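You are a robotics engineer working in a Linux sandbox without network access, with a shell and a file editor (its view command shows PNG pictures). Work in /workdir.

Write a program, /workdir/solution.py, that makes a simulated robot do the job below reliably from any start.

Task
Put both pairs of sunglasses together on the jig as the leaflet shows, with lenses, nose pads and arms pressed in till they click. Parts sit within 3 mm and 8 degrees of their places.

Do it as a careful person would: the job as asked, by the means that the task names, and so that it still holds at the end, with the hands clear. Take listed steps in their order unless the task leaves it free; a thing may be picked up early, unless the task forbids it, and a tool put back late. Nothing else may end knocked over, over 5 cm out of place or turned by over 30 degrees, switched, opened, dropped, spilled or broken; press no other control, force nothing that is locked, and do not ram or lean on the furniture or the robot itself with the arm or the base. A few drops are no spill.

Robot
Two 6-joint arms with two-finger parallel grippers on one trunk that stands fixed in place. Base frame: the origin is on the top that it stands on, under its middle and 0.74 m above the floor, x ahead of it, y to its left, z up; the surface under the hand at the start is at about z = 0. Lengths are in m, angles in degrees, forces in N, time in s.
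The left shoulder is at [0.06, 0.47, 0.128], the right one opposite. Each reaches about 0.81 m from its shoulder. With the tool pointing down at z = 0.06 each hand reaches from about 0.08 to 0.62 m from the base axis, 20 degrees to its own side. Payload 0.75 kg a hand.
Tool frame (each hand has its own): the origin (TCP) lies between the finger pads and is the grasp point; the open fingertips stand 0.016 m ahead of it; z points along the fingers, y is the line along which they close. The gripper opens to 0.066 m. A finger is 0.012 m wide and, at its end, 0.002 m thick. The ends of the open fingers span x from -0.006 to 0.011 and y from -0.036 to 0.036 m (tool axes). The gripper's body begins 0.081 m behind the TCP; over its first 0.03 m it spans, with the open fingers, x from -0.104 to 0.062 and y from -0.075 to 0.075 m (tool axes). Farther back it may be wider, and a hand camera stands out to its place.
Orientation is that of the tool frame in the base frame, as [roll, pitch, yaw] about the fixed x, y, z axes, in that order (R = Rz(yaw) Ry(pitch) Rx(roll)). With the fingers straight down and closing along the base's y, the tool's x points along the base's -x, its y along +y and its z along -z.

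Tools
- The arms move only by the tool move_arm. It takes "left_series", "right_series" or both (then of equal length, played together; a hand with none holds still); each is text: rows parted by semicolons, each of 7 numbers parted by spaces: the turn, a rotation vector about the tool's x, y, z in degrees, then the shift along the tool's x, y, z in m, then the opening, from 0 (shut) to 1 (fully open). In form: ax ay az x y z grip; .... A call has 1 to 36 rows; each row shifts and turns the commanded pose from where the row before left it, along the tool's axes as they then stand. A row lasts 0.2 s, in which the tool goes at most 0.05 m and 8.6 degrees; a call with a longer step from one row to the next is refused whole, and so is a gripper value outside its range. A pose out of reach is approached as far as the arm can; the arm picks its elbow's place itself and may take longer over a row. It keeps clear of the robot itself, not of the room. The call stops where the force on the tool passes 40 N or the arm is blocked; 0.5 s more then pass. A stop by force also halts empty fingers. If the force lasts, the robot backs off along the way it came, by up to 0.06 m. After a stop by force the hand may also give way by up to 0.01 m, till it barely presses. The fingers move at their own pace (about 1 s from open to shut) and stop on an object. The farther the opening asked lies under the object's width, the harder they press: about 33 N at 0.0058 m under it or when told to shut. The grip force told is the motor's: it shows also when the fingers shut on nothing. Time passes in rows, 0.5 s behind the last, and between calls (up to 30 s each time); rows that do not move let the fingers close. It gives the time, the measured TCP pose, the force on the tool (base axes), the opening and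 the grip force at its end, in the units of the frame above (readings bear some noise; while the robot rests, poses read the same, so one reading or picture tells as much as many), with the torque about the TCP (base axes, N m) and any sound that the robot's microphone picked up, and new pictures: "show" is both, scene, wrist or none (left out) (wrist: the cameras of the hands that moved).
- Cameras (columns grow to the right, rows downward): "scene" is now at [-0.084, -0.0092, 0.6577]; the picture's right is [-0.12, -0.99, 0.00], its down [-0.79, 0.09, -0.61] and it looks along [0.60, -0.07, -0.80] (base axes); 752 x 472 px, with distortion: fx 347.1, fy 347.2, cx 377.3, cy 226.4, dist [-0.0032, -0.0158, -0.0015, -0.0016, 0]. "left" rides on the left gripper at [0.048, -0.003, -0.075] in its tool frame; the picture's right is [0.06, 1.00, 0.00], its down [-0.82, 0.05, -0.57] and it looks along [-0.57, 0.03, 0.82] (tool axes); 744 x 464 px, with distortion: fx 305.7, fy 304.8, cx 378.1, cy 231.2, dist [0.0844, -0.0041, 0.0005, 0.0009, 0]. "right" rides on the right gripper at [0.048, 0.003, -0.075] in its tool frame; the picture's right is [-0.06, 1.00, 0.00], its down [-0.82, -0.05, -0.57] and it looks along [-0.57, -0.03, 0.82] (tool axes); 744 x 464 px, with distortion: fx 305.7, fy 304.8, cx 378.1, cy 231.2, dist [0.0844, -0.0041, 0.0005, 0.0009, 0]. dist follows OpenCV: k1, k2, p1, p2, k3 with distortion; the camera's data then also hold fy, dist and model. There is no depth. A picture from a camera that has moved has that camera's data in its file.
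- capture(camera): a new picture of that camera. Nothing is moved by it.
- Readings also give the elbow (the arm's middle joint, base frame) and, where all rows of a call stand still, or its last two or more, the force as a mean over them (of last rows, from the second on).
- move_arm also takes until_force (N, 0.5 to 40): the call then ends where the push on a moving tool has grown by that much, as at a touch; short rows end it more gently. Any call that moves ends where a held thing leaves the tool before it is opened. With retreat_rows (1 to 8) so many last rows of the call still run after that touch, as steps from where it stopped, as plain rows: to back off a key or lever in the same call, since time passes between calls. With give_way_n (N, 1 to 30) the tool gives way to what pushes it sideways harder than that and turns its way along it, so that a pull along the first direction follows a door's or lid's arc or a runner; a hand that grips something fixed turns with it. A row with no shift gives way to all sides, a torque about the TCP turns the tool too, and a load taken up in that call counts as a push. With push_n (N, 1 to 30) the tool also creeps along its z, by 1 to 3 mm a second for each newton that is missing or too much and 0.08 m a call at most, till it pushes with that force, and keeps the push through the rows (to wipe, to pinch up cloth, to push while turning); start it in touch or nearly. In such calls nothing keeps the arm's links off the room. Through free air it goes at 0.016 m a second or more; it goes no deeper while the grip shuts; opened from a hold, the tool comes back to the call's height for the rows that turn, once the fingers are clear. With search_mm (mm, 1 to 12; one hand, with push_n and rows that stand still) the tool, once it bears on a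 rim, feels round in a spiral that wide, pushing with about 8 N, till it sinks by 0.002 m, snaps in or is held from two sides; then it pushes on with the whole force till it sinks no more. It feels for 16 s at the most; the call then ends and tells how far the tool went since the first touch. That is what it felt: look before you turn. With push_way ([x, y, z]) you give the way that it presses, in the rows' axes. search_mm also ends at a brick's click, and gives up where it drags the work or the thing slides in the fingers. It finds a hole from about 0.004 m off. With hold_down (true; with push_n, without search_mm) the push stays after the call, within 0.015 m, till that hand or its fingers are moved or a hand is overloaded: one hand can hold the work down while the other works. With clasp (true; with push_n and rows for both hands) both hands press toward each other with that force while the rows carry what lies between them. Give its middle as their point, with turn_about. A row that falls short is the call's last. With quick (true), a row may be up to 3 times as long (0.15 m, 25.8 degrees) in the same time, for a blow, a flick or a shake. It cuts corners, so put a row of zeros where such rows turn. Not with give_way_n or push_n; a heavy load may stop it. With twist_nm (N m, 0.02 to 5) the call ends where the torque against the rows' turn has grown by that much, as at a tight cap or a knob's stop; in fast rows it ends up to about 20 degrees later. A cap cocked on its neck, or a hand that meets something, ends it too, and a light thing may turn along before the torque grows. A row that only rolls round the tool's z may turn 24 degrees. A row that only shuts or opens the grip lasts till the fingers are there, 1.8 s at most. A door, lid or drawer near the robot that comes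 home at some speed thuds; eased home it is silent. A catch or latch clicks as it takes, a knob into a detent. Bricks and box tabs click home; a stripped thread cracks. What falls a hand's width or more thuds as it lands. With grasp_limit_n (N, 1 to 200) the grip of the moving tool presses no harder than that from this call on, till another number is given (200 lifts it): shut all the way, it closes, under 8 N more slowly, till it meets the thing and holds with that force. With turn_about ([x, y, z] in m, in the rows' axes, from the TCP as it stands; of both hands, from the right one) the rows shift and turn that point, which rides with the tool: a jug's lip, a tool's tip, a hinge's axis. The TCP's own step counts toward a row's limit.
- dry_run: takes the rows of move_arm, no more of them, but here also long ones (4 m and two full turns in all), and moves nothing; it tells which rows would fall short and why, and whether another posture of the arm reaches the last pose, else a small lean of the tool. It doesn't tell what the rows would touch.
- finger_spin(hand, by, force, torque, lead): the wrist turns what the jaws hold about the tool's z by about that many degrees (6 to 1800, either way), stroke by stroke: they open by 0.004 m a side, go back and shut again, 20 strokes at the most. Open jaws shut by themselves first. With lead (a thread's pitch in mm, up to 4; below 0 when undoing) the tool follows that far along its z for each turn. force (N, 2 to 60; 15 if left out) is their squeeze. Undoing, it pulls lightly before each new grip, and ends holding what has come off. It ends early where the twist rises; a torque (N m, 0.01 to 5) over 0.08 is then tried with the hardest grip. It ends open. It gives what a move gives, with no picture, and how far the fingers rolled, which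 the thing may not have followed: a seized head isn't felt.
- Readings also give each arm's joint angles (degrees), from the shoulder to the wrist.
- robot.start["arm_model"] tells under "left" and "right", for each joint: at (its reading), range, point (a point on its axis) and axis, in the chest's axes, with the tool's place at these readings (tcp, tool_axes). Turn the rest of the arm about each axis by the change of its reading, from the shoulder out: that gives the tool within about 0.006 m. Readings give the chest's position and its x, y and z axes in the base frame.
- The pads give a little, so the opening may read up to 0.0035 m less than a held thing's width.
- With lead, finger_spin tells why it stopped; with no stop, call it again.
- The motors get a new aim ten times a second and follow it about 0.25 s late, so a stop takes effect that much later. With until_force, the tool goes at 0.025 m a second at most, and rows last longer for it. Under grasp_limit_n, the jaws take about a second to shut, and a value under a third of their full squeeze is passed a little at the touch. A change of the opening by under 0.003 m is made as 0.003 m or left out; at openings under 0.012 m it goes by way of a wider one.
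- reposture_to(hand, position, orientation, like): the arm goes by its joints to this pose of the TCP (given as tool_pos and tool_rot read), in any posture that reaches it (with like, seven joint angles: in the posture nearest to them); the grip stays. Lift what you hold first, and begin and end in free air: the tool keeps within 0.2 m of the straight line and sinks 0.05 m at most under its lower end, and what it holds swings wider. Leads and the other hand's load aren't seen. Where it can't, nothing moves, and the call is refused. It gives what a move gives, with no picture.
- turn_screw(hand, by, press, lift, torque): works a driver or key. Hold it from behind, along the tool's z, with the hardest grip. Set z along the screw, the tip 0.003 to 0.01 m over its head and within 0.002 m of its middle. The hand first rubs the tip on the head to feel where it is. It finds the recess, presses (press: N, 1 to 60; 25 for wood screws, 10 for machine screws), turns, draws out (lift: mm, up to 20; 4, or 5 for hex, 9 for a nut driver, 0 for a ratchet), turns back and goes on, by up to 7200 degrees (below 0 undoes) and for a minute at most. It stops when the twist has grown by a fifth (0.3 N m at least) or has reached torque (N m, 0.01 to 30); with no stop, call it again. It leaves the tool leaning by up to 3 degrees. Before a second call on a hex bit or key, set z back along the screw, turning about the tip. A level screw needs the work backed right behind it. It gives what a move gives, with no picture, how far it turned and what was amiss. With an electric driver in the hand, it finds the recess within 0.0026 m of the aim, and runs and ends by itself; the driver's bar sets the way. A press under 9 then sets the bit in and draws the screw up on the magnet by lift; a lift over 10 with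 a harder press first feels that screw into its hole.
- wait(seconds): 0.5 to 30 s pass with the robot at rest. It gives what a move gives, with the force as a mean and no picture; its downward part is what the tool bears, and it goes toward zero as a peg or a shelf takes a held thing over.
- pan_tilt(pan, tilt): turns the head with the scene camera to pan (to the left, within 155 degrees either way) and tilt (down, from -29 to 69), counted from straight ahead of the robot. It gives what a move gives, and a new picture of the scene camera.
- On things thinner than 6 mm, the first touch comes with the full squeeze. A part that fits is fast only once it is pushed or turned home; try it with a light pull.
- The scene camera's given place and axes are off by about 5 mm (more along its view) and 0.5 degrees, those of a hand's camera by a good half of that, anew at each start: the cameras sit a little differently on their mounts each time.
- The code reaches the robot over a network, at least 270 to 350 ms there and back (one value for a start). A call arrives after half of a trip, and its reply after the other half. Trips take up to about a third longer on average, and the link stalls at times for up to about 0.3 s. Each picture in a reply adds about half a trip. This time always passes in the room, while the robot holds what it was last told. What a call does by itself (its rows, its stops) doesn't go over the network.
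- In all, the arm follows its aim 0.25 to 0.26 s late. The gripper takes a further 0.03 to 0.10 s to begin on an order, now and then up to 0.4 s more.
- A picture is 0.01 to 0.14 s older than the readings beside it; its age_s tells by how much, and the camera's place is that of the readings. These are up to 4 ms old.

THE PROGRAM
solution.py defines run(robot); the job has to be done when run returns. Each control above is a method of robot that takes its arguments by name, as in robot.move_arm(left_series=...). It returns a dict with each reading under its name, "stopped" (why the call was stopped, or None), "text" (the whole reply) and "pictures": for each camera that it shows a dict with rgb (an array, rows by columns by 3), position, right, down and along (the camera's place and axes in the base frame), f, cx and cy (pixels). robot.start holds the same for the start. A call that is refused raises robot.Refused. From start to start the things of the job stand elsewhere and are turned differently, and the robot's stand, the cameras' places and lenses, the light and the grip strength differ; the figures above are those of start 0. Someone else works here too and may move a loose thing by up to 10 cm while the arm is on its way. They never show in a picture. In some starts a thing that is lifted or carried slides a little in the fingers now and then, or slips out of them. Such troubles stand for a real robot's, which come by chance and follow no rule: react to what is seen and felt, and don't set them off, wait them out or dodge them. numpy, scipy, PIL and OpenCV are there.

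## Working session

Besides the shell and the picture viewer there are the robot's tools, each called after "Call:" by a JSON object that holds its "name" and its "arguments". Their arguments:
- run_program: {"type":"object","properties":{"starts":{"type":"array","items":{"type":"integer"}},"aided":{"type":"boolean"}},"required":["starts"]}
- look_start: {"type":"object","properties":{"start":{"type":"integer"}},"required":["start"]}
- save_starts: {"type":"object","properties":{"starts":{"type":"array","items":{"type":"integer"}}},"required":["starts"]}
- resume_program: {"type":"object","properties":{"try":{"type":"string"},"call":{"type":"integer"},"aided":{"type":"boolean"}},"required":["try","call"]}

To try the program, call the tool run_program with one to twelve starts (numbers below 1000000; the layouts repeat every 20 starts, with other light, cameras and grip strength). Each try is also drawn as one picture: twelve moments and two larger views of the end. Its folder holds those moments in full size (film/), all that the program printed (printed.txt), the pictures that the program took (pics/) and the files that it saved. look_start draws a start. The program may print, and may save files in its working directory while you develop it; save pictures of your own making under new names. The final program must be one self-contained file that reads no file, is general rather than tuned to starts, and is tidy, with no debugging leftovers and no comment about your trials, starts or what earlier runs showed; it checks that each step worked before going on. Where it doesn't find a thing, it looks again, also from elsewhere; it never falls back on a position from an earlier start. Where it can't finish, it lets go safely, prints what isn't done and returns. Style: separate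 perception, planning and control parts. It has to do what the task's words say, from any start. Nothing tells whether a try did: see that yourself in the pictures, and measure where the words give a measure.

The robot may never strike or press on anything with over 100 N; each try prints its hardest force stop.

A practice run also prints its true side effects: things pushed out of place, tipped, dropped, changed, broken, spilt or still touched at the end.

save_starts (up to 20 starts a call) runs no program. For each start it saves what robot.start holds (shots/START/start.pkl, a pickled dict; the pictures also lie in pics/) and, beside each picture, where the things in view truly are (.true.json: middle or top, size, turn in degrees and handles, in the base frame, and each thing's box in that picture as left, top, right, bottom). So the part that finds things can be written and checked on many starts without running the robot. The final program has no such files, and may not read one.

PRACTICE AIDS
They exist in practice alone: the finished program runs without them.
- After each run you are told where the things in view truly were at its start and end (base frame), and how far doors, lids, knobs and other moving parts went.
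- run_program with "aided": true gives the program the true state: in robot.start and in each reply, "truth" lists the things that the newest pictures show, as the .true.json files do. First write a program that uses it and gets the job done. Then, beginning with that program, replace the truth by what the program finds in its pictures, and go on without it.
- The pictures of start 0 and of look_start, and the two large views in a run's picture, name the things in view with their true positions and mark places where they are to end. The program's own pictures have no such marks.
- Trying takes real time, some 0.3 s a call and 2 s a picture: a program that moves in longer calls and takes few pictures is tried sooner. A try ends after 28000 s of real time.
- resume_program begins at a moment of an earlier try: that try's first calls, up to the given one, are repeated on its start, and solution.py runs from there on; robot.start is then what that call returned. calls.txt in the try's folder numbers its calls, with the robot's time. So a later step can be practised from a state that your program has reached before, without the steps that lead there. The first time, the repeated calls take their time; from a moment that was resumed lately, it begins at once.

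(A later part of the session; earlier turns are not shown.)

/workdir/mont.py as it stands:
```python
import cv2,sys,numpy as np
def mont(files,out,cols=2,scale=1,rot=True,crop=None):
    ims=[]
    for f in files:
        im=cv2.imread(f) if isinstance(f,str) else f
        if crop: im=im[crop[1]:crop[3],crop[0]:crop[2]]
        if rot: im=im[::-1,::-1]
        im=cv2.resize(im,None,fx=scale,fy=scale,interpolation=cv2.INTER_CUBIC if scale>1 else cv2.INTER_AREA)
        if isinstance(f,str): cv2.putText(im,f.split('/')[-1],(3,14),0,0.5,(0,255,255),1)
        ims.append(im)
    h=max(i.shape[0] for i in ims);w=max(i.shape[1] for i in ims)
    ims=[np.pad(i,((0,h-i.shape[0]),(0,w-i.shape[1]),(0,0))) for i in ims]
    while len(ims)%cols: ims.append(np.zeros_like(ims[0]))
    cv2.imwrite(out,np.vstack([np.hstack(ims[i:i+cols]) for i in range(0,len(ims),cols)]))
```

Call:
{"name": "run_program", "arguments": {"starts": [220,221,222,223,224,225,226,227,228,229,230,231], "aided": false}}

```text
start 220: the program ran to its end; ended at 1349 s after 661 calls; force stops 0; side effects: none; picture: runs/054_start220/film.png
truly, at the start (base frame, m): tortoiseshell sunglasses front middle [0.232, 0.282, 0.026], turned -88.0 degrees; coral sunglasses front middle [0.239, -0.307, 0.026], turned -98.0 degrees; green lens middle [0.293, 0.334, 0.023], turned -88.0 degrees; green lens middle [0.297, 0.234, 0.023], turned -88.0 degrees; orange nose pad middle [0.294, 0.284, 0.025], turned -88.0 degrees; tortoiseshell sunglasses arm middle [0.338, 0.32, 0.08], turned -88.0 degrees; tortoiseshell sunglasses arm middle [0.34, 0.25, 0.08], turned -88.0 degrees; blue lens middle [0.308, -0.267, 0.023], turned -98.0 degrees; blue lens middle [0.294, -0.366, 0.023],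 turned -98.0 degrees; white nose pad middle [0.301, -0.316, 0.025], turned -98.0 degrees; coral sunglasses arm middle [0.35, -0.288, 0.08], turned -98.0 degrees; coral sunglasses arm middle [0.34, -0.357, 0.08], turned -98.0 degrees; sunglasses jig middle [0.35, 0.0, 0.018], turned -90.0 degrees; leaflet middle [0.556, -0.084, 0.133], turned -85.0 degrees; tortoiseshell parts board middle [0.287, 0.283, 0.022], turned -88.0 degrees; coral parts board middle [0.293, -0.315, 0.022], turned -98.0 degrees
truly, at the end (base frame, m): tortoiseshell sunglasses front middle [0.35, 0.085, 0.036], turned -90.0 degrees; coral sunglasses front middle [0.35, -0.085, 0.036], turned -91.0 degrees; green lens middle [0.35, 0.119, 0.034], turned 77.0 degrees; green lens middle [0.35, 0.052, 0.034], turned 101.0 degrees; orange nose pad middle [0.355, 0.085, 0.041], turned -90.0 degrees; tortoiseshell sunglasses arm middle [0.352, 0.151, 0.103], turned -90.0 degrees; tortoiseshell sunglasses arm middle [0.351, 0.02, 0.103], turned -91.0 degrees; blue lens middle [0.351, -0.051, 0.034], turned 76.0 degrees; blue lens middle [0.349, -0.118, 0.034], turned 130.0 degrees; white nose pad middle [0.356, -0.085, 0.041], turned -91.0 degrees; coral sunglasses arm middle [0.353, -0.019, 0.103], turned -91.0 degrees; coral sunglasses arm middle [0.35, -0.151, 0.103], turned -90.0 degrees; coral parts board middle [0.292, -0.316, 0.022], turned -99.0 degrees; tortoiseshell parts board middle [0.286, 0.284, 0.022], turned -88.0 degrees; succulent middle [0.65, 0.5, 0.053], turned -75.0 degrees
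Both pairs are put together.

start 221: the program ran to its end; ended at 1656 s after 776 calls; force stops 0; side effects: none; picture: runs/054_start221/film.png
truly, at the start (base frame, m): tortoiseshell sunglasses front middle [0.191, 0.323, 0.026], turned -90.0 degrees; coral sunglasses front middle [0.206, -0.248, 0.026], turned -102.0 degrees; green lens middle [0.253, 0.374, 0.023], turned -90.0 degrees; green lens middle [0.254, 0.274, 0.023], turned -90.0 degrees; orange nose pad middle [0.253, 0.324, 0.025], turned -90.0 degrees; tortoiseshell sunglasses arm middle [0.297, 0.359, 0.08], turned -90.0 degrees; tortoiseshell sunglasses arm middle [0.298, 0.289, 0.08], turned -90.0 degrees; blue lens middle [0.278, -0.213, 0.023], turned -102.0 degrees; blue lens middle [0.257, -0.311, 0.023], turned -102.0 degrees; white nose pad middle [0.267, -0.262, 0.025], turned -102.0 degrees; coral sunglasses arm middle [0.318, -0.237, 0.08], turned -102.0 degrees; coral sunglasses arm middle [0.303, -0.306, 0.08], turned -102.0 degrees; sunglasses jig middle [0.35, 0.05, 0.018], turned -90.0 degrees; tortoiseshell parts board middle [0.246, 0.324, 0.022], turned -90.0 degrees; coral parts board middle [0.26, -0.26, 0.022], turned -102.0 degrees; leaflet middle [0.604, -0.072, 0.133], turned -102.0 degrees
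truly, at the end (base frame, m): tortoiseshell sunglasses front middle [0.35, 0.136, 0.036], turned -88.0 degrees; coral sunglasses front middle [0.35, -0.035, 0.036], turned -90.0 degrees; green lens middle [0.349, 0.169, 0.034], turned 78.0 degrees; green lens middle [0.351, 0.102, 0.034], turned 104.0 degrees; orange nose pad middle [0.355, 0.136, 0.041], turned -88.0 degrees; tortoiseshell sunglasses arm middle [0.35, 0.201, 0.103], turned -88.0 degrees; tortoiseshell sunglasses arm middle [0.353, 0.07, 0.103], turned -90.0 degrees; blue lens middle [0.35, -0.001, 0.034], turned 78.0 degrees; blue lens middle [0.35, -0.068, 0.034], turned 132.0 degrees; white nose pad middle [0.355, -0.034, 0.041], turned -90.0 degrees; coral sunglasses arm middle [0.351, 0.031, 0.103], turned -89.0 degrees; coral sunglasses arm middle [0.352, -0.1, 0.103], turned -89.0 degrees; tortoiseshell parts board middle [0.243, 0.328, 0.022], turned -88.0 degrees; coral parts board middle [0.259, -0.26, 0.022], turned -103.0 degrees
Both pairs are put together.

start 222: the program ran to its end; ended at 1396 s after 670 calls; force stops 1, the hardest at 45 N; side effects: none; picture: runs/054_start222/film.png
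truly, at the start (base frame, m): tortoiseshell sunglasses front middle [0.277, 0.3, 0.026], turned -93.0 degrees; coral sunglasses front middle [0.244, -0.307, 0.026], turned -97.0 degrees; green lens middle [0.343, 0.346, 0.023], turned -93.0 degrees; green lens middle [0.337, 0.246, 0.023], turned -93.0 degrees; orange nose pad middle [0.339, 0.296, 0.025], turned -93.0 degrees; tortoiseshell sunglasses arm middle [0.386, 0.328, 0.08], turned -93.0 degrees; tortoiseshell sunglasses arm middle [0.382, 0.259, 0.08], turned -93.0 degrees; blue lens middle [0.313, -0.266, 0.023], turned -97.0 degrees; blue lens middle [0.3, -0.365, 0.023], turned -97.0 degrees; white nose pad middle [0.306, -0.315, 0.025], turned -97.0 degrees; coral sunglasses arm middle [0.355, -0.286, 0.08], turned -97.0 degrees; coral sunglasses arm middle [0.346, -0.356, 0.08], turned -97.0 degrees; sunglasses jig middle [0.35, 0.0, 0.018], turned -90.0 degrees; leaflet middle [0.559, 0.037, 0.133], turned -90.0 degrees; coral parts board middle [0.299, -0.314, 0.022], turned -97.0 degrees; tortoiseshell parts board middle [0.332, 0.297, 0.022], turned -93.0 degrees
truly, at the end (base frame, m): tortoiseshell sunglasses front middle [0.35, 0.085, 0.036], turned -89.0 degrees; coral sunglasses front middle [0.35, -0.086, 0.036], turned -90.0 degrees; green lens middle [0.349, 0.119, 0.034], turned 79.0 degrees; green lens middle [0.351, 0.052, 0.034], turned 105.0 degrees; orange nose pad middle [0.356, 0.085, 0.041], turned -89.0 degrees; tortoiseshell sunglasses arm middle [0.35, 0.151, 0.103], turned -89.0 degrees; tortoiseshell sunglasses arm middle [0.353, 0.02, 0.103], turned -89.0 degrees; blue lens middle [0.351, -0.052, 0.034], turned 77.0 degrees; blue lens middle [0.323, -0.305, 0.019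], turned 25.0 degrees; white nose pad middle [0.299, -0.295, 0.015], turned -127.0 degrees; coral sunglasses arm middle [0.352, -0.02, 0.103], turned -91.0 degrees; coral sunglasses arm middle [0.351, -0.151, 0.103], turned -91.0 degrees; coral parts board middle [0.298, -0.314, 0.022], turned -98.0 degrees; tortoiseshell parts board middle [0.333, 0.297, 0.022], turned -94.0 degrees; succulent middle [0.65, 0.5, 0.053], turned -75.0 degrees
The coral pair: the lens cannot be reached.
The coral pair: the nose pad cannot be reached.
Not done: a coral lens is not fitted; a coral nose pad is not fitted.

start 223: the program ran to its end; ended at 1275 s after 675 calls; force stops 0; side effects: none; picture: runs/054_start223/film.png
truly, at the start (base frame, m): tortoiseshell sunglasses front middle [0.264, 0.32, 0.026], turned -66.0 degrees; coral sunglasses front middle [0.194, -0.351, 0.026], turned -60.0 degrees; green lens middle [0.301, 0.392, 0.023], turned -66.0 degrees; green lens middle [0.342, 0.301, 0.023], turned -66.0 degrees; orange nose pad middle [0.321, 0.346, 0.025], turned -66.0 degrees; tortoiseshell sunglasses arm middle [0.347, 0.396, 0.08], turned -66.0 degrees; tortoiseshell sunglasses arm middle [0.376, 0.332, 0.08], turned -66.0 degrees; blue lens middle [0.224, -0.276, 0.023], turned -60.0 degrees; blue lens middle [0.274, -0.363, 0.023], turned -60.0 degrees; white nose pad middle [0.248, -0.32, 0.025], turned -60.0 degrees; coral sunglasses arm middle [0.27, -0.267, 0.08], turned -60.0 degrees; coral sunglasses arm middle [0.304, -0.328, 0.08], turned -60.0 degrees; sunglasses jig middle [0.35, 0.0, 0.018], turned -90.0 degrees; tortoiseshell parts board middle [0.314, 0.343, 0.022], turned -66.0 degrees; leaflet middle [0.571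, -0.027, 0.133], turned -98.0 degrees; coral parts board middle [0.242, -0.324, 0.022], turned -60.0 degrees
truly, at the end (base frame, m): tortoiseshell sunglasses front middle [0.35, 0.086, 0.036], turned -90.0 degrees; coral sunglasses front middle [0.35, -0.085, 0.036], turned -91.0 degrees; green lens middle [0.35, 0.119, 0.034], turned 78.0 degrees; green lens middle [0.351, 0.052, 0.034], turned 103.0 degrees; orange nose pad middle [0.356, 0.086, 0.041], turned -89.0 degrees; tortoiseshell sunglasses arm middle [0.351, 0.151, 0.103], turned -89.0 degrees; tortoiseshell sunglasses arm middle [0.352, 0.02, 0.103], turned -90.0 degrees; blue lens middle [0.351, -0.051, 0.034], turned 77.0 degrees; blue lens middle [0.35, -0.118, 0.034], turned 133.0 degrees; white nose pad middle [0.356, -0.085, 0.041], turned -91.0 degrees; coral sunglasses arm middle [0.352, -0.02, 0.103], turned -89.0 degrees; coral sunglasses arm middle [0.351, -0.151, 0.103], turned -89.0 degrees; coral parts board middle [0.24, -0.328, 0.022], turned -60.0 degrees; tortoiseshell parts board middle [0.312, 0.342, 0.022], turned -65.0 degrees; succulent middle [0.65, 0.5, 0.053], turned -75.0 degrees
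Both pairs are put together.

start 224: the program ran to its end; ended at 1334 s after 692 calls; force stops 0; side effects: none; picture: runs/054_start224/film.png
truly, at the start (base frame, m): tortoiseshell sunglasses front middle [0.104, 0.225, 0.026], turned -89.0 degrees; coral sunglasses front middle [0.258, -0.427, 0.026], turned -86.0 degrees; green lens middle [0.166, 0.276, 0.023], turned -89.0 degrees; green lens middle [0.167, 0.176, 0.023], turned -89.0 degrees; orange nose pad middle [0.166, 0.226, 0.025], turned -89.0 degrees; tortoiseshell sunglasses arm middle [0.21, 0.261, 0.08], turned -89.0 degrees; tortoiseshell sunglasses arm middle [0.211, 0.191, 0.08], turned -89.0 degrees; blue lens middle [0.317, -0.373, 0.023], turned -86.0 degrees; blue lens middle [0.325, -0.472, 0.023], turned -86.0 degrees; white nose pad middle [0.32, -0.422, 0.025], turned -86.0 degrees; coral sunglasses arm middle [0.362, -0.384, 0.08], turned -86.0 degrees; coral sunglasses arm middle [0.367, -0.454, 0.08], turned -86.0 degrees; leaflet middle [0.469, -0.03, 0.133], turned -78.0 degrees; sunglasses jig middle [0.2, -0.1, 0.018], turned -90.0 degrees; tortoiseshell parts board middle [0.159, 0.226, 0.022], turned -89.0 degrees; succulent middle [0.5, 0.4, 0.053], turned -75.0 degrees
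truly, at the end (base frame, m): tortoiseshell sunglasses front middle [0.2, -0.014, 0.036], turned -91.0 degrees; coral sunglasses front middle [0.2, -0.186, 0.036], turned -91.0 degrees; green lens middle [0.2, 0.019, 0.034], turned 77.0 degrees; green lens middle [0.199, -0.048, 0.034], turned 100.0 degrees; orange nose pad middle [0.205, -0.014, 0.041], turned -91.0 degrees; tortoiseshell sunglasses arm middle [0.202, 0.051, 0.103], turned -89.0 degrees; tortoiseshell sunglasses arm middle [0.201, -0.08, 0.103], turned -91.0 degrees; blue lens middle [0.2, -0.152, 0.034], turned 78.0 degrees; blue lens middle [0.2, -0.219, 0.034], turned 131.0 degrees; white nose pad middle [0.205, -0.186, 0.041], turned -90.0 degrees; coral sunglasses arm middle [0.202, -0.121, 0.103], turned -89.0 degrees; coral sunglasses arm middle [0.201, -0.252, 0.103], turned -89.0 degrees; coral parts board middle [0.31, -0.423, 0.022], turned -85.0 degrees; succulent middle [0.5, 0.4, 0.053], turned -75.0 degrees; tortoiseshell parts board middle [0.156, 0.227, 0.022], turned -89.0 degrees; camera middle [0.51, -0.57, 0.044], turned -75.0 degrees
Both pairs are put together.

start 225: the program ran to its end; ended at 1467 s after 715 calls; force stops 0; side effects: none; picture: runs/054_start225/film.png
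truly, at the start (base frame, m): tortoiseshell sunglasses front middle [0.311, 0.254, 0.026], turned -72.0 degrees; coral sunglasses front middle [0.21, -0.344, 0.026], turned -99.0 degrees; green lens middle [0.355, 0.321, 0.023], turned -72.0 degrees; green lens middle [0.386, 0.226, 0.023], turned -72.0 degrees; orange nose pad middle [0.37, 0.273, 0.025], turned -72.0 degrees; tortoiseshell sunglasses arm middle [0.401, 0.32, 0.08], turned -72.0 degrees; tortoiseshell sunglasses arm middle [0.423, 0.254, 0.08], turned -72.0 degrees; blue lens middle [0.28, -0.304, 0.023], turned -99.0 degrees; blue lens middle [0.264, -0.403, 0.023], turned -99.0 degrees; white nose pad middle [0.272, -0.354, 0.025], turned -99.0 degrees; coral sunglasses arm middle [0.321, -0.326, 0.08], turned -99.0 degrees; coral sunglasses arm middle [0.31, -0.395, 0.08], turned -99.0 degrees; sunglasses jig middle [0.35, -0.05, 0.018], turned -90.0 degrees; tortoiseshell parts board middle [0.363, 0.271, 0.022], turned -72.0 degrees; leaflet middle [0.596, -0.147, 0.133], turned -93.0 degrees; coral parts board middle [0.264, -0.352, 0.022], turned -99.0 degrees
truly, at the end (base frame, m): tortoiseshell sunglasses front middle [0.35, 0.036, 0.036], turned -90.0 degrees; coral sunglasses front middle [0.35, -0.135, 0.036], turned -89.0 degrees; green lens middle [0.35, 0.069, 0.034], turned 78.0 degrees; green lens middle [0.35, 0.002, 0.034], turned 102.0 degrees; orange nose pad middle [0.355, 0.036, 0.041], turned -90.0 degrees; tortoiseshell sunglasses arm middle [0.351, 0.101, 0.103], turned -89.0 degrees; tortoiseshell sunglasses arm middle [0.351, -0.03, 0.103], turned -90.0 degrees; blue lens middle [0.35, -0.102, 0.034], turned 78.0 degrees; blue lens middle [0.351, -0.169, 0.034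], turned 133.0 degrees; white nose pad middle [0.356, -0.135, 0.041], turned -90.0 degrees; coral sunglasses arm middle [0.351, -0.07, 0.103], turned -89.0 degrees; coral sunglasses arm middle [0.352, -0.201, 0.103], turned -89.0 degrees; coral parts board middle [0.263, -0.353, 0.022], turned -99.0 degrees; tortoiseshell parts board middle [0.363, 0.272, 0.022], turned -72.0 degrees; succulent middle [0.65, 0.45, 0.053], turned -75.0 degrees
Both pairs are put together.

start 226: the program ran to its end; ended at 1324 s after 652 calls; force stops 0; side effects: none; picture: runs/054_start226/film.png
truly, at the start (base frame, m): tortoiseshell sunglasses front middle [0.31, 0.257, 0.026], turned -98.0 degrees; coral sunglasses front middle [0.321, -0.46, 0.026], turned -66.0 degrees; green lens middle [0.38, 0.297, 0.023], turned -98.0 degrees; green lens middle [0.365, 0.198, 0.023], turned -98.0 degrees; orange nose pad middle [0.372, 0.248, 0.025], turned -98.0 degrees; tortoiseshell sunglasses arm middle [0.421, 0.276, 0.08], turned -98.0 degrees; tortoiseshell sunglasses arm middle [0.411, 0.206, 0.08], turned -98.0 degrees; blue lens middle [0.358, -0.389, 0.023], turned -66.0 degrees; blue lens middle [0.399, -0.48, 0.023], turned -66.0 degrees; white nose pad middle [0.378, -0.434, 0.025], turned -66.0 degrees; coral sunglasses arm middle [0.405, -0.384, 0.08], turned -66.0 degrees; coral sunglasses arm middle [0.433, -0.448, 0.08], turned -66.0 degrees; tortoiseshell parts board middle [0.365, 0.249, 0.022], turned -98.0 degrees; sunglasses jig middle [0.35, -0.1, 0.018], turned -90.0 degrees; leaflet middle [0.635, 0.019, 0.133], turned -84.0 degrees; coral parts board middle [0.371, -0.438, 0.022], turned -66.0 degrees
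truly, at the end (base frame, m): tortoiseshell sunglasses front middle [0.35, -0.014, 0.036], turned -90.0 degrees; coral sunglasses front middle [0.35, -0.186, 0.036], turned -90.0 degrees; green lens middle [0.35, 0.02, 0.034], turned 51.0 degrees; green lens middle [0.35, -0.047, 0.034], turned 103.0 degrees; orange nose pad middle [0.355, -0.014, 0.041], turned -91.0 degrees; tortoiseshell sunglasses arm middle [0.351, 0.051, 0.103], turned -90.0 degrees; tortoiseshell sunglasses arm middle [0.351, -0.079, 0.103], turned -91.0 degrees; blue lens middle [0.35, -0.152, 0.034], turned 78.0 degrees; blue lens middle [0.35, -0.219, 0.034], turned 132.0 degrees; white nose pad middle [0.356, -0.186, 0.041], turned -90.0 degrees; coral sunglasses arm middle [0.352, -0.121, 0.103], turned -89.0 degrees; coral sunglasses arm middle [0.352, -0.251, 0.103], turned -89.0 degrees; coral parts board middle [0.368, -0.437, 0.022], turned -65.0 degrees; tortoiseshell parts board middle [0.364, 0.25, 0.022], turned -98.0 degrees; sunglasses jig middle [0.35, -0.1, 0.018], turned -90.0 degrees; succulent middle [0.65, 0.4, 0.053], turned -75.0 degrees
Both pairs are put together.

start 227: the program ran to its end; ended at 1416 s after 708 calls; force stops 0; side effects: none; picture: runs/054_start227/film.png
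truly, at the start (base frame, m): tortoiseshell sunglasses front middle [0.177, 0.285, 0.026], turned -72.0 degrees; coral sunglasses front middle [0.22, -0.312, 0.026], turned -73.0 degrees; green lens middle [0.221, 0.352, 0.023], turned -72.0 degrees; green lens middle [0.252, 0.257, 0.023], turned -72.0 degrees; orange nose pad middle [0.236, 0.305, 0.025], turned -72.0 degrees; tortoiseshell sunglasses arm middle [0.268, 0.352, 0.08], turned -72.0 degrees; tortoiseshell sunglasses arm middle [0.289, 0.285, 0.08], turned -72.0 degrees; blue lens middle [0.265, -0.246, 0.023], turned -73.0 degrees; blue lens middle [0.295, -0.341, 0.023], turned -73.0 degrees; white nose pad middle [0.279, -0.294, 0.025], turned -73.0 degrees; coral sunglasses arm middle [0.312, -0.247, 0.08], turned -73.0 degrees; coral sunglasses arm middle [0.333, -0.314, 0.08], turned -73.0 degrees; sunglasses jig middle [0.35, 0.0, 0.018], turned -90.0 degrees; tortoiseshell parts board middle [0.229, 0.302, 0.022], turned -72.0 degrees; coral parts board middle [0.272, -0.296, 0.022], turned -73.0 degrees; leaflet middle [0.633, 0.084, 0.133], turned -91.0 degrees
truly, at the end (base frame, m): tortoiseshell sunglasses front middle [0.35, 0.085, 0.036], turned -91.0 degrees; coral sunglasses front middle [0.35, -0.084, 0.036], turned -90.0 degrees; green lens middle [0.351, 0.118, 0.034], turned 77.0 degrees; green lens middle [0.35, 0.051, 0.034], turned 103.0 degrees; orange nose pad middle [0.356, 0.085, 0.041], turned -91.0 degrees; tortoiseshell sunglasses arm middle [0.352, 0.15, 0.103], turned -90.0 degrees; tortoiseshell sunglasses arm middle [0.351, 0.019, 0.103], turned -92.0 degrees; blue lens middle [0.35, -0.051, 0.034], turned 78.0 degrees; blue lens middle [0.349, -0.118, 0.034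], turned 132.0 degrees; white nose pad middle [0.355, -0.084, 0.041], turned -90.0 degrees; coral sunglasses arm middle [0.352, -0.019, 0.103], turned -90.0 degrees; coral sunglasses arm middle [0.351, -0.15, 0.103], turned -90.0 degrees; coral parts board middle [0.271, -0.296, 0.022], turned -73.0 degrees; tortoiseshell parts board middle [0.23, 0.306, 0.022], turned -71.0 degrees; succulent middle [0.65, 0.5, 0.053], turned -75.0 degrees
Both pairs are put together.

start 228: the program ran to its end; ended at 1738 s after 885 calls; force stops 0; side effects: coral arm1 is still touched; picture: runs/054_start228/film.png
truly, at the start (base frame, m): tortoiseshell sunglasses front middle [0.34, 0.211, 0.026], turned -52.0 degrees; coral sunglasses front middle [0.208, -0.409, 0.026], turned -97.0 degrees; green lens middle [0.359, 0.289, 0.023], turned -52.0 degrees; green lens middle [0.421, 0.211, 0.023], turned -52.0 degrees; orange nose pad middle [0.39, 0.25, 0.025], turned -52.0 degrees; tortoiseshell sunglasses arm middle [0.403, 0.305, 0.08], turned -52.0 degrees; tortoiseshell sunglasses arm middle [0.446, 0.249, 0.08], turned -52.0 degrees; blue lens middle [0.276, -0.367, 0.023], turned -97.0 degrees; blue lens middle [0.264, -0.466, 0.023], turned -97.0 degrees; white nose pad middle [0.27, -0.417, 0.025], turned -97.0 degrees; coral sunglasses arm middle [0.318, -0.387, 0.08], turned -97.0 degrees; coral sunglasses arm middle [0.31, -0.457, 0.08], turned -97.0 degrees; sunglasses jig middle [0.35, -0.1, 0.018], turned -90.0 degrees; leaflet middle [0.543, -0.132, 0.133], turned -91.0 degrees; tortoiseshell parts board middle [0.384, 0.245, 0.022], turned -52.0 degrees; coral parts board middle [0.262, -0.416, 0.022], turned -97.0 degrees
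truly, at the end (base frame, m): tortoiseshell sunglasses front middle [0.35, -0.016, 0.036], turned -90.0 degrees; coral sunglasses front middle [0.231, -0.38, 0.201], turned -95.0 degrees; green lens middle [0.35, 0.017, 0.034], turned -120.0 degrees; green lens middle [0.35, -0.05, 0.034], turned 102.0 degrees; orange nose pad middle [0.355, -0.016, 0.041], turned -90.0 degrees; tortoiseshell sunglasses arm middle [0.351, 0.05, 0.103], turned -90.0 degrees; tortoiseshell sunglasses arm middle [0.352, -0.081, 0.103], turned -90.0 degrees; blue lens middle [0.234, -0.347, 0.198], turned 72.0 degrees; blue lens middle [0.227, -0.413, 0.203], turned 118.0 degrees; white nose pad middle [0.239, -0.381, 0.202], turned -95.0 degrees; coral sunglasses arm middle [0.28, -0.314, 0.249], turned -95.0 degrees; coral sunglasses arm middle [0.267, -0.445, 0.26], turned -93.0 degrees; coral parts board middle [0.262, -0.418, 0.022], turned -98.0 degrees; tortoiseshell parts board middle [0.384, 0.244, 0.022], turned -52.0 degrees; sunglasses jig middle [0.35, -0.1, 0.018], turned -90.0 degrees; leaflet middle [0.543, -0.132, 0.133], turned -91.0 degrees
The coral pair: the front could not be fitted.
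Not done: a coral front is not fitted; the coral pair was not seen to sit in its nest.

start 229: the program ran to its end; ended at 1505 s after 742 calls; force stops 0; side effects: none; picture: runs/054_start229/film.png
truly, at the start (base frame, m): tortoiseshell sunglasses front middle [0.132, 0.188, 0.026], turned -88.0 degrees; coral sunglasses front middle [0.27, -0.431, 0.026], turned -70.0 degrees; green lens middle [0.194, 0.24, 0.023], turned -88.0 degrees; green lens middle [0.197, 0.14, 0.023], turned -88.0 degrees; orange nose pad middle [0.195, 0.19, 0.025], turned -88.0 degrees; tortoiseshell sunglasses arm middle [0.238, 0.227, 0.08], turned -88.0 degrees; tortoiseshell sunglasses arm middle [0.241, 0.157, 0.08], turned -88.0 degrees; blue lens middle [0.312, -0.362, 0.023], turned -70.0 degrees; blue lens middle [0.347, -0.456, 0.023], turned -70.0 degrees; white nose pad middle [0.329, -0.409, 0.025], turned -70.0 degrees; coral sunglasses arm middle [0.359, -0.361, 0.08], turned -70.0 degrees; coral sunglasses arm middle [0.383, -0.427, 0.08], turned -70.0 degrees; sunglasses jig middle [0.3, -0.1, 0.018], turned -90.0 degrees; tortoiseshell parts board middle [0.187, 0.19, 0.022], turned -88.0 degrees; leaflet middle [0.588, -0.098, 0.133], turned -96.0 degrees; coral parts board middle [0.322, -0.412, 0.022], turned -70.0 degrees
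truly, at the end (base frame, m): tortoiseshell sunglasses front middle [0.3, -0.014, 0.036], turned -90.0 degrees; coral sunglasses front middle [0.3, -0.185, 0.036], turned -90.0 degrees; green lens middle [0.3, 0.019, 0.034], turned 60.0 degrees; green lens middle [0.3, -0.048, 0.034], turned 103.0 degrees; orange nose pad middle [0.305, -0.014, 0.041], turned -90.0 degrees; tortoiseshell sunglasses arm middle [0.301, 0.051, 0.103], turned -90.0 degrees; tortoiseshell sunglasses arm middle [0.301, -0.079, 0.103], turned -91.0 degrees; blue lens middle [0.3, -0.151, 0.034], turned 77.0 degrees; blue lens middle [0.299, -0.218, 0.034], turned 132.0 degrees; white nose pad middle [0.305, -0.185, 0.041], turned -91.0 degrees; coral sunglasses arm middle [0.302, -0.12, 0.103], turned -89.0 degrees; coral sunglasses arm middle [0.301, -0.251, 0.103], turned -89.0 degrees; coral parts board middle [0.32, -0.413, 0.022], turned -70.0 degrees; tortoiseshell parts board middle [0.187, 0.192, 0.022], turned -87.0 degrees; succulent middle [0.6, 0.4, 0.053], turned -75.0 degrees; sunglasses jig middle [0.3, -0.1, 0.018], turned -90.0 degrees
Both pairs are put together.

start 230: the program ran to its end; ended at 1606 s after 761 calls; force stops 0; side effects: none; picture: runs/054_start230/film.png
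truly, at the start (base frame, m): tortoiseshell sunglasses front middle [0.334, 0.317, 0.026], turned -101.0 degrees; coral sunglasses front middle [0.232, -0.345, 0.026], turned -72.0 degrees; green lens middle [0.405, 0.354, 0.023], turned -101.0 degrees; green lens middle [0.387, 0.256, 0.023], turned -101.0 degrees; orange nose pad middle [0.395, 0.305, 0.025], turned -101.0 degrees; tortoiseshell sunglasses arm middle [0.446, 0.331, 0.08], turned -101.0 degrees; tortoiseshell sunglasses arm middle [0.433, 0.262, 0.08], turned -101.0 degrees; blue lens middle [0.277, -0.279, 0.023], turned -72.0 degrees; blue lens middle [0.308, -0.374, 0.023], turned -72.0 degrees; white nose pad middle [0.292, -0.326, 0.025], turned -72.0 degrees; coral sunglasses arm middle [0.324, -0.28, 0.08], turned -72.0 degrees; coral sunglasses arm middle [0.345, -0.346, 0.08], turned -72.0 degrees; sunglasses jig middle [0.35, 0.0, 0.018], turned -90.0 degrees; tortoiseshell parts board middle [0.388, 0.306, 0.022], turned -101.0 degrees; coral parts board middle [0.285, -0.329, 0.022], turned -72.0 degrees; leaflet middle [0.63, 0.106, 0.133], turned -88.0 degrees
truly, at the end (base frame, m): tortoiseshell sunglasses front middle [0.35, 0.085, 0.036], turned -88.0 degrees; coral sunglasses front middle [0.35, -0.086, 0.036], turned -90.0 degrees; green lens middle [0.349, 0.119, 0.034], turned 80.0 degrees; green lens middle [0.351, 0.052, 0.034], turned 103.0 degrees; orange nose pad middle [0.355, 0.085, 0.041], turned -88.0 degrees; tortoiseshell sunglasses arm middle [0.35, 0.151, 0.103], turned -88.0 degrees; tortoiseshell sunglasses arm middle [0.353, 0.02, 0.103], turned -88.0 degrees; blue lens middle [0.35, -0.052, 0.034], turned 77.0 degrees; blue lens middle [0.35, -0.119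, 0.034], turned 132.0 degrees; white nose pad middle [0.355, -0.086, 0.041], turned -90.0 degrees; coral sunglasses arm middle [0.352, -0.021, 0.103], turned -89.0 degrees; coral sunglasses arm middle [0.351, -0.152, 0.103], turned -89.0 degrees; coral parts board middle [0.281, -0.328, 0.022], turned -72.0 degrees; tortoiseshell parts board middle [0.386, 0.308, 0.022], turned -100.0 degrees; succulent middle [0.65, 0.5, 0.053], turned -75.0 degrees
Both pairs are put together.

start 231: the program ran to its end; ended at 1435 s after 697 calls; force stops 0; side effects: none; picture: runs/054_start231/film.png
truly, at the start (base frame, m): tortoiseshell sunglasses front middle [0.31, 0.445, 0.026], turned -122.0 degrees; coral sunglasses front middle [0.173, -0.23, 0.026], turned -79.0 degrees; green lens middle [0.39, 0.455, 0.023], turned -122.0 degrees; green lens middle [0.337, 0.37, 0.023], turned -122.0 degrees; orange nose pad middle [0.363, 0.413, 0.025], turned -122.0 degrees; tortoiseshell sunglasses arm middle [0.419, 0.419, 0.08], turned -122.0 degrees; tortoiseshell sunglasses arm middle [0.382, 0.359, 0.08], turned -122.0 degrees; blue lens middle [0.225, -0.169, 0.023], turned -79.0 degrees; blue lens middle [0.245, -0.267, 0.023], turned -79.0 degrees; white nose pad middle [0.235, -0.218, 0.025], turned -79.0 degrees; coral sunglasses arm middle [0.271, -0.175, 0.08], turned -79.0 degrees; coral sunglasses arm middle [0.285, -0.243, 0.08], turned -79.0 degrees; tortoiseshell parts board middle [0.357, 0.417, 0.022], turned -122.0 degrees; camera middle [0.66, -0.37, 0.044], turned -75.0 degrees; coral parts board middle [0.227, -0.219, 0.022], turned -79.0 degrees; sunglasses jig middle [0.35, 0.1, 0.018], turned -90.0 degrees
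truly, at the end (base frame, m): tortoiseshell sunglasses front middle [0.351, 0.186, 0.036], turned -90.0 degrees; coral sunglasses front middle [0.351, 0.015, 0.036], turned -91.0 degrees; green lens middle [0.351, 0.219, 0.034], turned 77.0 degrees; green lens middle [0.351, 0.152, 0.034], turned 101.0 degrees; orange nose pad middle [0.356, 0.186, 0.041], turned -91.0 degrees; tortoiseshell sunglasses arm middle [0.353, 0.251, 0.103], turned -90.0 degrees; tortoiseshell sunglasses arm middle [0.352, 0.12, 0.103], turned -89.0 degrees; blue lens middle [0.351, 0.049, 0.034], turned 76.0 degrees; blue lens middle [0.35, -0.018, 0.034], turned -49.0 degrees; white nose pad middle [0.356, 0.015, 0.041], turned -90.0 degrees; coral sunglasses arm middle [0.353, 0.081, 0.103], turned -90.0 degrees; coral sunglasses arm middle [0.351, -0.05, 0.103], turned -89.0 degrees; tortoiseshell parts board middle [0.355, 0.415, 0.022], turned -122.0 degrees; coral parts board middle [0.227, -0.219, 0.022], turned -78.0 degrees; sunglasses jig middle [0.35, 0.1, 0.018], turned -90.0 degrees
Both pairs are put together.
```

```bash
cd /workdir && python rep.py 054 220; cat sec.sh
```

```text
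runs/054_start220
   c-nose@975 o(0.0,0.9,4.0) o(-0.5,-1.0,1.7) snap mounted
   c-arm@1199 o(-1.1,-1.9,1.1) snap mounted <astray>
runs/054_start221
   t-arm@473 o(-0.9,0.6,7.1) o(0.8,0.4,2.9) snap mounted
   t-arm@623 o(-1.5,-0.6,7.2) o(-0.9,0.5,7.0) o(-1.1,0.1,2.7) snap mounted
   c-lens@1161 <astray> S(0.1,0) laid snap mounted
   c-nose@1305 <astray> o(-0.1,-0.4,1.2) snap mounted
   c-arm@1406 o(-0.3,-0.3,2.7) snap <astray> mounted
runs/054_start222
   t-arm@440 o(0.8,-0.2,6.0) o(0.3,2.0,2.6) snap mounted
   t-arm@632 o(-0.3,0.6,6.6) o(-0.2,0.8,7.0) o(1.8,1.2,1.6) snap mounted
   c-lens@1032 !1109.2 stopped in row 22 (right hand): the held thing left the tool; the commanded pose <the held thing left the tool; the comman> loose
   c-nose@1133 !1148.3 stopped in row 7 (right hand): the force on the tool passed its limit at 45 N (t <the force on the tool passed its limit a>
runs/054_start223
   c-arm@1134 o(-0.8,-1.2,1.4) snap mounted <astray>
runs/054_start224
   t-nose@329 o(0.8,-1.3,4.0) o(0.1,0.5,2.0) snap mounted
   c-nose@974 o(0.8,0.2,4.0) o(-0.5,-0.4,2.3) snap mounted
   c-arm@1190 <astray> S(3.3,1) o(0.0,-2.2,2.7) snap mounted
runs/054_start225
   t-arm@465 o(0.2,1.3,6.5) o(0.2,1.8,2.8) snap mounted
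   t-arm@618 o(0.2,-1.5,6.6) o(-0.0,1.4,0.9) snap mounted
   c-lens@1011 <astray> laid snap mounted
   c-nose@1122 o(-0.5,1.6,4.0) o(-0.7,0.6,3.6) snap mounted
runs/054_start226
   t-arm@406 o(-0.1,0.1,2.7) snap <astray> mounted
   t-arm@512 o(-0.5,-0.1,1.5) snap <astray> mounted
runs/054_start227
   t-arm@587 o(-1.1,0.3,6.8) o(0.3,1.6,2.9) snap mounted
   c-arm@1267 S(3.3,1) o(-0.9,-0.2,2.3) snap mounted <astray>
runs/054_start228
   t-nose@333 o(-0.4,0.1,1.7) snap <astray> mounted
   t-arm@453 o(-0.3,1.0,7.2) o(-0.5,0.3,3.0) snap mounted
   c-arm@1302 o(-1.1,-0.9,3.0) snap <reseat> loose <the jig is not where it was> <there is no way to a pose> <there is no way to a pose> <the jig is not where it was> <there is no way to a pose>
   t-front@788 <reseat> loose mounted
runs/054_start229
   t-arm@421 o(0.1,-1.7,6.8) o(0.0,1.4,0.8) snap mounted
   c-front@9 laid loose laid mounted
   t-front@682 mounted <astray>
runs/054_start230
   c-front@9 <astray> laid mounted
   c-arm@1161 <astray> o(0.7,-0.6,1.4) snap mounted
   c-arm@1314 S(9.0,1) o(-0.7,-0.8,7.7) o(-1.0,0.0,0.8) snap mounted
runs/054_start231
   c-lens@734 laid snap <astray> mounted
awk -v t="$3" '/^==/{p=($NF+0>=t && $NF+0<t+1)} p' runs/$1_start$2/dev.txt
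```

```bash
cd /workdir && grep -h "   seat" runs/054_start*/dev.txt | awk '{print $2,$3,$4}' | sort -k2,2n | head -12; echo; grep -h "   seat" runs/054_start*/dev.txt | awk '{print $2,$3,$4}' | sort -k1,1nr | head -14; cat off.py
```

```text
15.7 0.47 0.74
1.0 0.64 0.76
2.7 0.69 0.77
2.6 0.73 0.82
1.8 0.78 0.79
0.9 0.79 0.76
1.1 0.79 0.72
1.4 0.79 0.76
1.1 0.80 0.80
0.7 0.81 0.85
1.0 0.82 0.79
1.2 0.82 0.77

15.7 0.47 0.74
5.9 0.87 0.22
2.7 0.69 0.77
2.6 0.73 0.82
2.5 0.92 0.78
2.2 0.83 0.80
1.9 0.90 0.75
1.8 0.78 0.79
1.8 0.93 0.76
1.7 0.86 0.78
1.6 0.83 0.75
1.6 0.83 0.78
1.6 0.87 0.78
1.6 0.91 0.72
for _f in ['a_geometry','b_shapes','c_perception','dev']: exec(open(f'/workdir/src/{_f}.py').read())
import time,glob,sys,os
from mont import mont
def pk(f):
    d,w=pickle.load(open(f,'rb'));p=Picture.__new__(Picture);p.__dict__.update(d)
    p.smooth=cv2.GaussianBlur(p.rgb.astype(np.float32),(0,0),0.7);p.size=np.array(p.rgb.shape[1::-1]);p.directions=edge_directions(p.smooth)
    return p,w
def logof(run):
    d=glob.glob(f'/workdir/runs/{run}*')[0];L=[]
    with open(d+'/log.pkl','rb') as f:
        while 1:
            try: L.append(pickle.load(f))
            except EOFError: break
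    kf=d+'/keys.pkl'
    if not os.path.exists(kf): pickle.dump({int(cv2.imread(f)[::7,::7].astype(int).sum()):f for f in glob.glob(d+'/pics/*.png')},open(kf,'wb'))
    K=pickle.load(open(kf,'rb'))
    for e in L: e['file']=K.get(e['key']);s=Shape();s.__dict__.update(e['shape']);e['shape']=s
    return L
def picof(e):
    p=load(e['file']);p.pose=e['cam'];p.blinds=list(e['blinds']);return p
def show(run,ns,out='pics/a.png',cols=3,k=1,crop=None,gamma=.8,dots=True):
    L=logof(run);ims=[]
    for n in ns:
        es=[e for e in L if e['n']==n];p=picof(es[0]);im=cv2.resize((255*(p.rgb[...,::-1]/255.)**gamma).astype(np.uint8),None,fx=k,fy=k,interpolation=cv2.INTER_CUBIC)
        for e in es*dots:
            p.blinds=e['blinds'];c=inv(p.pose)@e['pose'];P,T=visible(p,e['shape'],c)
            col={'board':(0,255,0),'jig':(0,255,0),'held':(0,255,255),'placed':(255,0,255)}.get(e['name'],(255,255,0))
            for u in p.pixels(apply(c,P)): cv2.circle(im,tuple(int(v) for v in np.round(((u+.5)*k-.5)*16)),10,col,-1,cv2.LINE_AA,4)
        im=im[::-1,::-1]
        if crop: im=im[int(crop[1]*k):int(crop[3]*k),int(crop[0]*k):int(crop[2]*k)]
        im=np.ascontiguousarray(im);cv2.putText(im,str(n),(3,16),0,.6,(0,255,255),2);ims.append(im)
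    mont(ims,out,cols,1,False)

def traceof(run):
    d=glob.glob(f'/workdir/runs/{run}*')[0];L=[]
    with open(d+'/trace.pkl','rb') as f:
        while 1:
            try: L.append(pickle.load(f))
            except EOFError: break
    return L

def hitmap(run,n,name='jig',idx=0,k=1,gamma=.6):
    L=logof(run);e=[e for e in L if e['n']==n and e['name']==name][idx];p=picof(e);c=inv(p.pose)@e['pose']
    P,T=visible(p,e['shape'],c);px,nr=edge_pixels(p,P,T,c);o,w=nearest_edges(p,px,nr,2)
    im=cv2.resize((255*(p.rgb[...,::-1]/255.)**gamma).astype(np.uint8),None,fx=k,fy=k,interpolation=cv2.INTER_CUBIC)
    for u,oo,ww in zip(px,o,w):
        col=(255,128,0) if ww==0 else (0,255,0) if abs(oo)<.9 else (0,0,255)
        cv2.circle(im,tuple(int(v) for v in np.round(((u+.5)*k-.5)*16)),14,col,-1,cv2.LINE_AA,4)
    im=np.ascontiguousarray(im[::-1,::-1]);cv2.putText(im,'%s %d'%(run,n),(3,16),0,.6,(0,255,255),2);return im
```

```bash
cd /workdir && sh sec.sh 054 228 1302 | grep -v "slide\|miss\|settle" | cut -c1-260 | tail -90; echo ......; awk '/^== tortoiseshell front/{c++} c>=2' runs/054_start228/dev.txt | grep -v "slide\|miss\|settle\|push" | cut -c1-220
```

```text
== coral arm [ 13.05 -65.55   3.55] 1302.5
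   margin 20 [ -4.02   0.    73.5    0.   151.     0.  ]
  124 board  1.00 154 [-2.29 19.03  2.19  2.79 -1.13  3.02]
  124 part   1.00 153 [ 0.23 -0.17  0.   -0.17 -0.12  0.1 ]
  125 board  0.99 170 [ 4.49 -5.01  1.27 -0.07 -0.54 -0.88]
  125 part   0.89 141 [-0.17 -0.   -0.   -0.05  0.21 -0.41]
  126 board  0.98 151 [ 2.17 -3.97  0.51 -0.25 -0.38 -0.83]
  126 part   0.76 110 [-0.29  0.11  0.28  0.04  0.61 -0.61]
  127 board  0.94 138 [ 1.31 -2.01 -0.19  0.18 -0.07 -0.16]
  127 part   0.83  95 [-0.13 -0.22  0.63 -0.38  0.63 -0.25]
   grip 4.0 [ 0.35 -0.22 -0.32  0.08 -0.39 -0.47] [ 0.26  0.58  0.1  -0.15  0.11 -0.43]
  128 held   0.92 142 [-1.72  0.91  0.51  0.91  1.07  0.05]
  128 rack   0.62  57 [  2.72  23.57  28.84 -20.93  -6.48 -12.53]
   -> held 1341.8
  129 held   0.88 131 [ 0.18 -0.05  0.03 -0.02 -0.46  0.57]
  129 jig    0.71 720 [ -0.29 -13.69 -10.1   -2.78   0.44  -1.08]
  129 front  0.76 481 [-0.11 -0.1   0.18 -0.34 -0.11 -0.45]
  130 held   0.89 131 [ 0.08  0.21  0.04  0.13 -0.44  0.44]
  130 jig    0.79 420 [ 2.   -0.61  2.7  -0.39  0.26 -0.63]
  130 front  0.79 368 [-0.07 -0.03  0.07  0.   -0.04 -0.06]
  131 held   0.92 136 [ 0.01  0.18  0.03  0.13 -0.37  0.53]
  131 jig    0.84 195 [ 1.56 -0.2   1.67  0.12 -0.17 -0.08]
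  131 front  0.85 155 [ 0.01  0.03 -0.01 -0.01  0.03 -0.25]
  132 held   0.91 131 [ 0.09  0.24  0.02  0.18 -0.39  0.39]
  132 jig    0.88 199 [-0.07  0.01  0.98  0.6  -0.06  0.41]
  132 front  0.83 151 [-0.06  0.05  0.05 -0.09  0.05 -0.37]
  132 socket 1.00  35 [-0.27  0.01 -0.02 -0.   -0.   -0.  ]
  133 held   0.86 127 [ 0.06  0.28  0.09  0.21 -0.48  0.49]
  133 jig    0.89 215 [ 0.28 -0.09  0.12  0.01 -0.02 -0.02]
  133 front  0.85 162 [-0.07  0.02  0.06 -0.1   0.07 -0.31]
  133 socket 1.00  39 [-0.35  0.   -0.05  0.   -0.   -0.  ]
   sink [ 5.93  3.02  1.22 -0.28]
   off [-1.07 -0.94  2.99]
   push 4 [-1.47 -0.58  1.46] [ 0.23 -0.27  1.34]
   push 8 [-1.35 -0.61  1.06] [-0.92 -1.37  6.5 ]
   push 12 [-1.37 -0.45  0.86] [-1.25 -0.15 11.19]
!! 1383.2 None ['heard: snap']
   push 16 [-1.01 -0.8  -0.12] [-2.2  -1.73 13.47]
  134 jig    0.74 296 [ 0.32  1.57 -0.36  0.29  0.34 -0.97]
  134 front  0.80 281 [-0.28 -0.13  0.35 -0.22  0.09 -0.22]
  135 jig    0.73 349 [-2.26  0.01 -1.35 -0.77 -0.16 -0.29]
  135 front  0.76 319 [ 0.02  0.01 -0.01  0.06 -0.06  0.01]
  136 jig    0.76 348 [-2.53  0.89 -1.5   0.22 -0.09  0.5 ]
  136 front  0.80 316 [-0.02 -0.01  0.02 -0.12 -0.03 -0.11]
  137 jig    0.66 551 [ 0.04 11.09  7.43  2.66 -0.45  2.24]
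  137 bare   0.92 134 [ 0.63  0.06 -0.94 -0.15  0.04  0.17]
  137 seat   0.78 321 [-0.17  0.1   0.82 -0.07  0.03 -1.47]
   seat 2.5 0.92 0.78
  138 jig    0.65 721 [-1.55  1.37  2.   -0.8   0.88  0.19]
  138 bare   0.73  98 [-0.72 -0.55  0.91 -0.15 -0.05 -0.32]
  138 seat   0.82 330 [ 0.15  0.17 -1.05  0.11  0.05 -1.66]
   seat 2.6 0.73 0.82
reseat
   -> loose 1410.6
   margin 20 [  6.4  -65.55  61.11   0.   141.     0.  ]
  139 jig    0.63 197 [14.12 -4.6   1.13  2.19 -5.4   3.38]
  139 loose  0.85 336 [ -1.75 -15.91  -9.3   -2.91  -0.37  -3.09]
  140 loose  0.78 380 [ 4.34 -2.44  2.28 -0.02  0.57 -0.82]
  141 loose  0.88 318 [ 1.51 -0.67  1.34  0.3   0.28 -0.21]
   grip 4.0 [ 0.22  0.38 -0.4   0.21 -0.32 -1.07] [ 0.    0.4  -0.01 -0.1   0.   -0.  ]
  142 held   0.81 270 [ 1.2   0.68  0.96  0.59 -0.21 -1.19]
   -> held 1465.0
  143 held   0.76 254 [ 0.65  0.1  -0.31 -0.01  0.12 -0.36]
  143 jig    0.26  73 [23.18 22.55 52.14  1.67  0.85 -1.13]
  143 jig    0.26  73 [23.18 22.55 52.14  1.67  0.85 -1.13]
coral arm: the jig is not where it was
  jig 0.79 [350.18 -95.28  -5.24  -0.39   0.25   0.01]
  board 0.87 [ 263.8  -414.71   -5.21   -0.04    0.46   -7.6 ]
  144 held   0.80 272 [ 1.63 -0.02 -0.54 -0.31  0.03 -1.25]
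  144 jig    0.49 196 [-12.9    4.08   7.31   2.8    2.5    1.05]
  144 jig    0.91 178 [-14.35   4.46  10.11   3.54   2.16   1.65]
coral arm: there is no way to a pose
coral arm: there is no way to a pose
  145 held   0.85 289 [ 1.66 -0.08 -0.57 -0.33  0.18 -1.3 ]
  145 jig    0.88  40 [ -0.77 -14.55  -8.04  -2.83   0.05  -0.52]
  146 held   0.88 299 [ 1.38 -0.2  -0.51 -0.45 -0.12 -1.2 ]
  146 jig    1.00  43 [ 3.19 -1.31  2.7   0.56 -0.01 -0.64]
  147 jig    1.00  43 [ 2.77 -0.3   0.73 -0.03 -0.   -0.22]
  148 jig    1.00  27 [ 3.12 -0.   -3.32 -0.61 -0.   -0.68]
coral arm: the jig is not where it was
  jig 0.63 [349.77 -68.27  -1.28  -0.23   1.49  -0.62]
  board 0.72 [ 257.92 -409.32    2.88    0.68   -0.68   -6.93]
  149 held   0.77 261 [ 1.83 -0.03 -0.63 -0.35 -0.03 -1.37]
  149 jig    0.43 257 [-11.73 -23.12  -0.25   1.63   2.4    1.56]
  149 jig    0.94 189 [-13.8  -22.56   5.13   3.44   1.2    2.54]
coral arm: there is no way to a pose
......
== tortoiseshell front [0. 0. 0.] 788.5
   way 0.7
  150 jig    0.59 438 [ 5.6  30.53  3.47  0.45  0.44  2.04]
  151 jig    0.49 364 [-0.42 -0.3   0.4  -0.25 -0.25 -0.45]
  151 jig    0.86 247 [ -7.43 -30.2   -2.92  -0.16  -0.27  -1.94]
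  151 bare   0.87 250 [-0.16  0.04  0.42  0.13  0.03  0.05]
  151 seat   0.22 131 [-1.15  5.15  0.75  0.07 -0.03 -3.03]
   seat 5.9 0.87 0.22
  152 jig    0.58 472 [ 5.14 28.19  4.35  0.5   0.73  1.65]
  152 bare   0.47 160 [ -4.72 -14.48  -1.16   0.03   0.18  -0.88]
  152 seat   0.74 376 [ 0.68  0.08 -1.   -0.09 -0.12  0.04]
   seat 15.7 0.47 0.74
reseat
   -> loose 1626.7
   margin 20 [  6.4  -65.55  61.11   0.   141.     0.  ]
  153 jig    0.79 105 [-14.46 -23.06   2.57   2.11   0.56  -0.44]
  153 loose  0.78 483 [ 0.49  3.42 -1.42  0.51 -0.39 -0.3 ]
  154 loose  0.76 442 [-1.19  1.25 -0.2  -0.03  0.38 -0.15]
  155 loose  0.76 356 [-0.01  0.58  0.15 -0.06  0.97 -0.35]
   grip 4.0 [-0.98 -0.99 -2.1   0.39 -0.2   0.26] [ 0.18  0.29 -0.27 -0.24  0.2   0.08]
  156 held   0.77 337 [-0.4  -0.07 -0.02  0.14 -0.06  1.05]
   -> held 1666.6
   way 0.7
  157 held   0.75 325 [-0.34  0.04  0.04 -0.01 -0.01  0.14]
  157 jig    0.80 172 [ 8.83 -3.65 -7.7  -1.67 -0.94 -1.65]
  158 held   0.74 320 [-0.53  0.02  0.11  0.01 -0.02  0.3 ]
  158 jig    0.78 137 [-0.61  1.14 -0.38 -0.07 -0.   -0.08]
  159 jig    0.83 127 [-0.72  0.62  0.24  0.46  0.06  0.4 ]
  160 jig    0.83 135 [ 0.   -0.23 -0.   -0.12  0.03 -0.17]
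  161 jig    0.79 126 [-0.02  0.24 -0.09 -0.07  0.03 -0.02]
   sink [3.12 1.2  1.18 1.15]
  162 jig    0.83 167 [ 0.3  -0.43  0.34 -0.01 -0.1   0.07]
   way 0.7
  163 jig    0.77 642 [ 2.28 -4.18  0.19 -0.82 -0.52  0.46]
  163 bare   0.89 340 [-0.4   0.87  0.55 -0.17 -0.02 -0.  ]
  163 seat   0.72 324 [-0.04 -0.14  0.22  0.02 -0.02  0.11]
   seat 1.2 0.89 0.72
   -> mounted 1732.2
```

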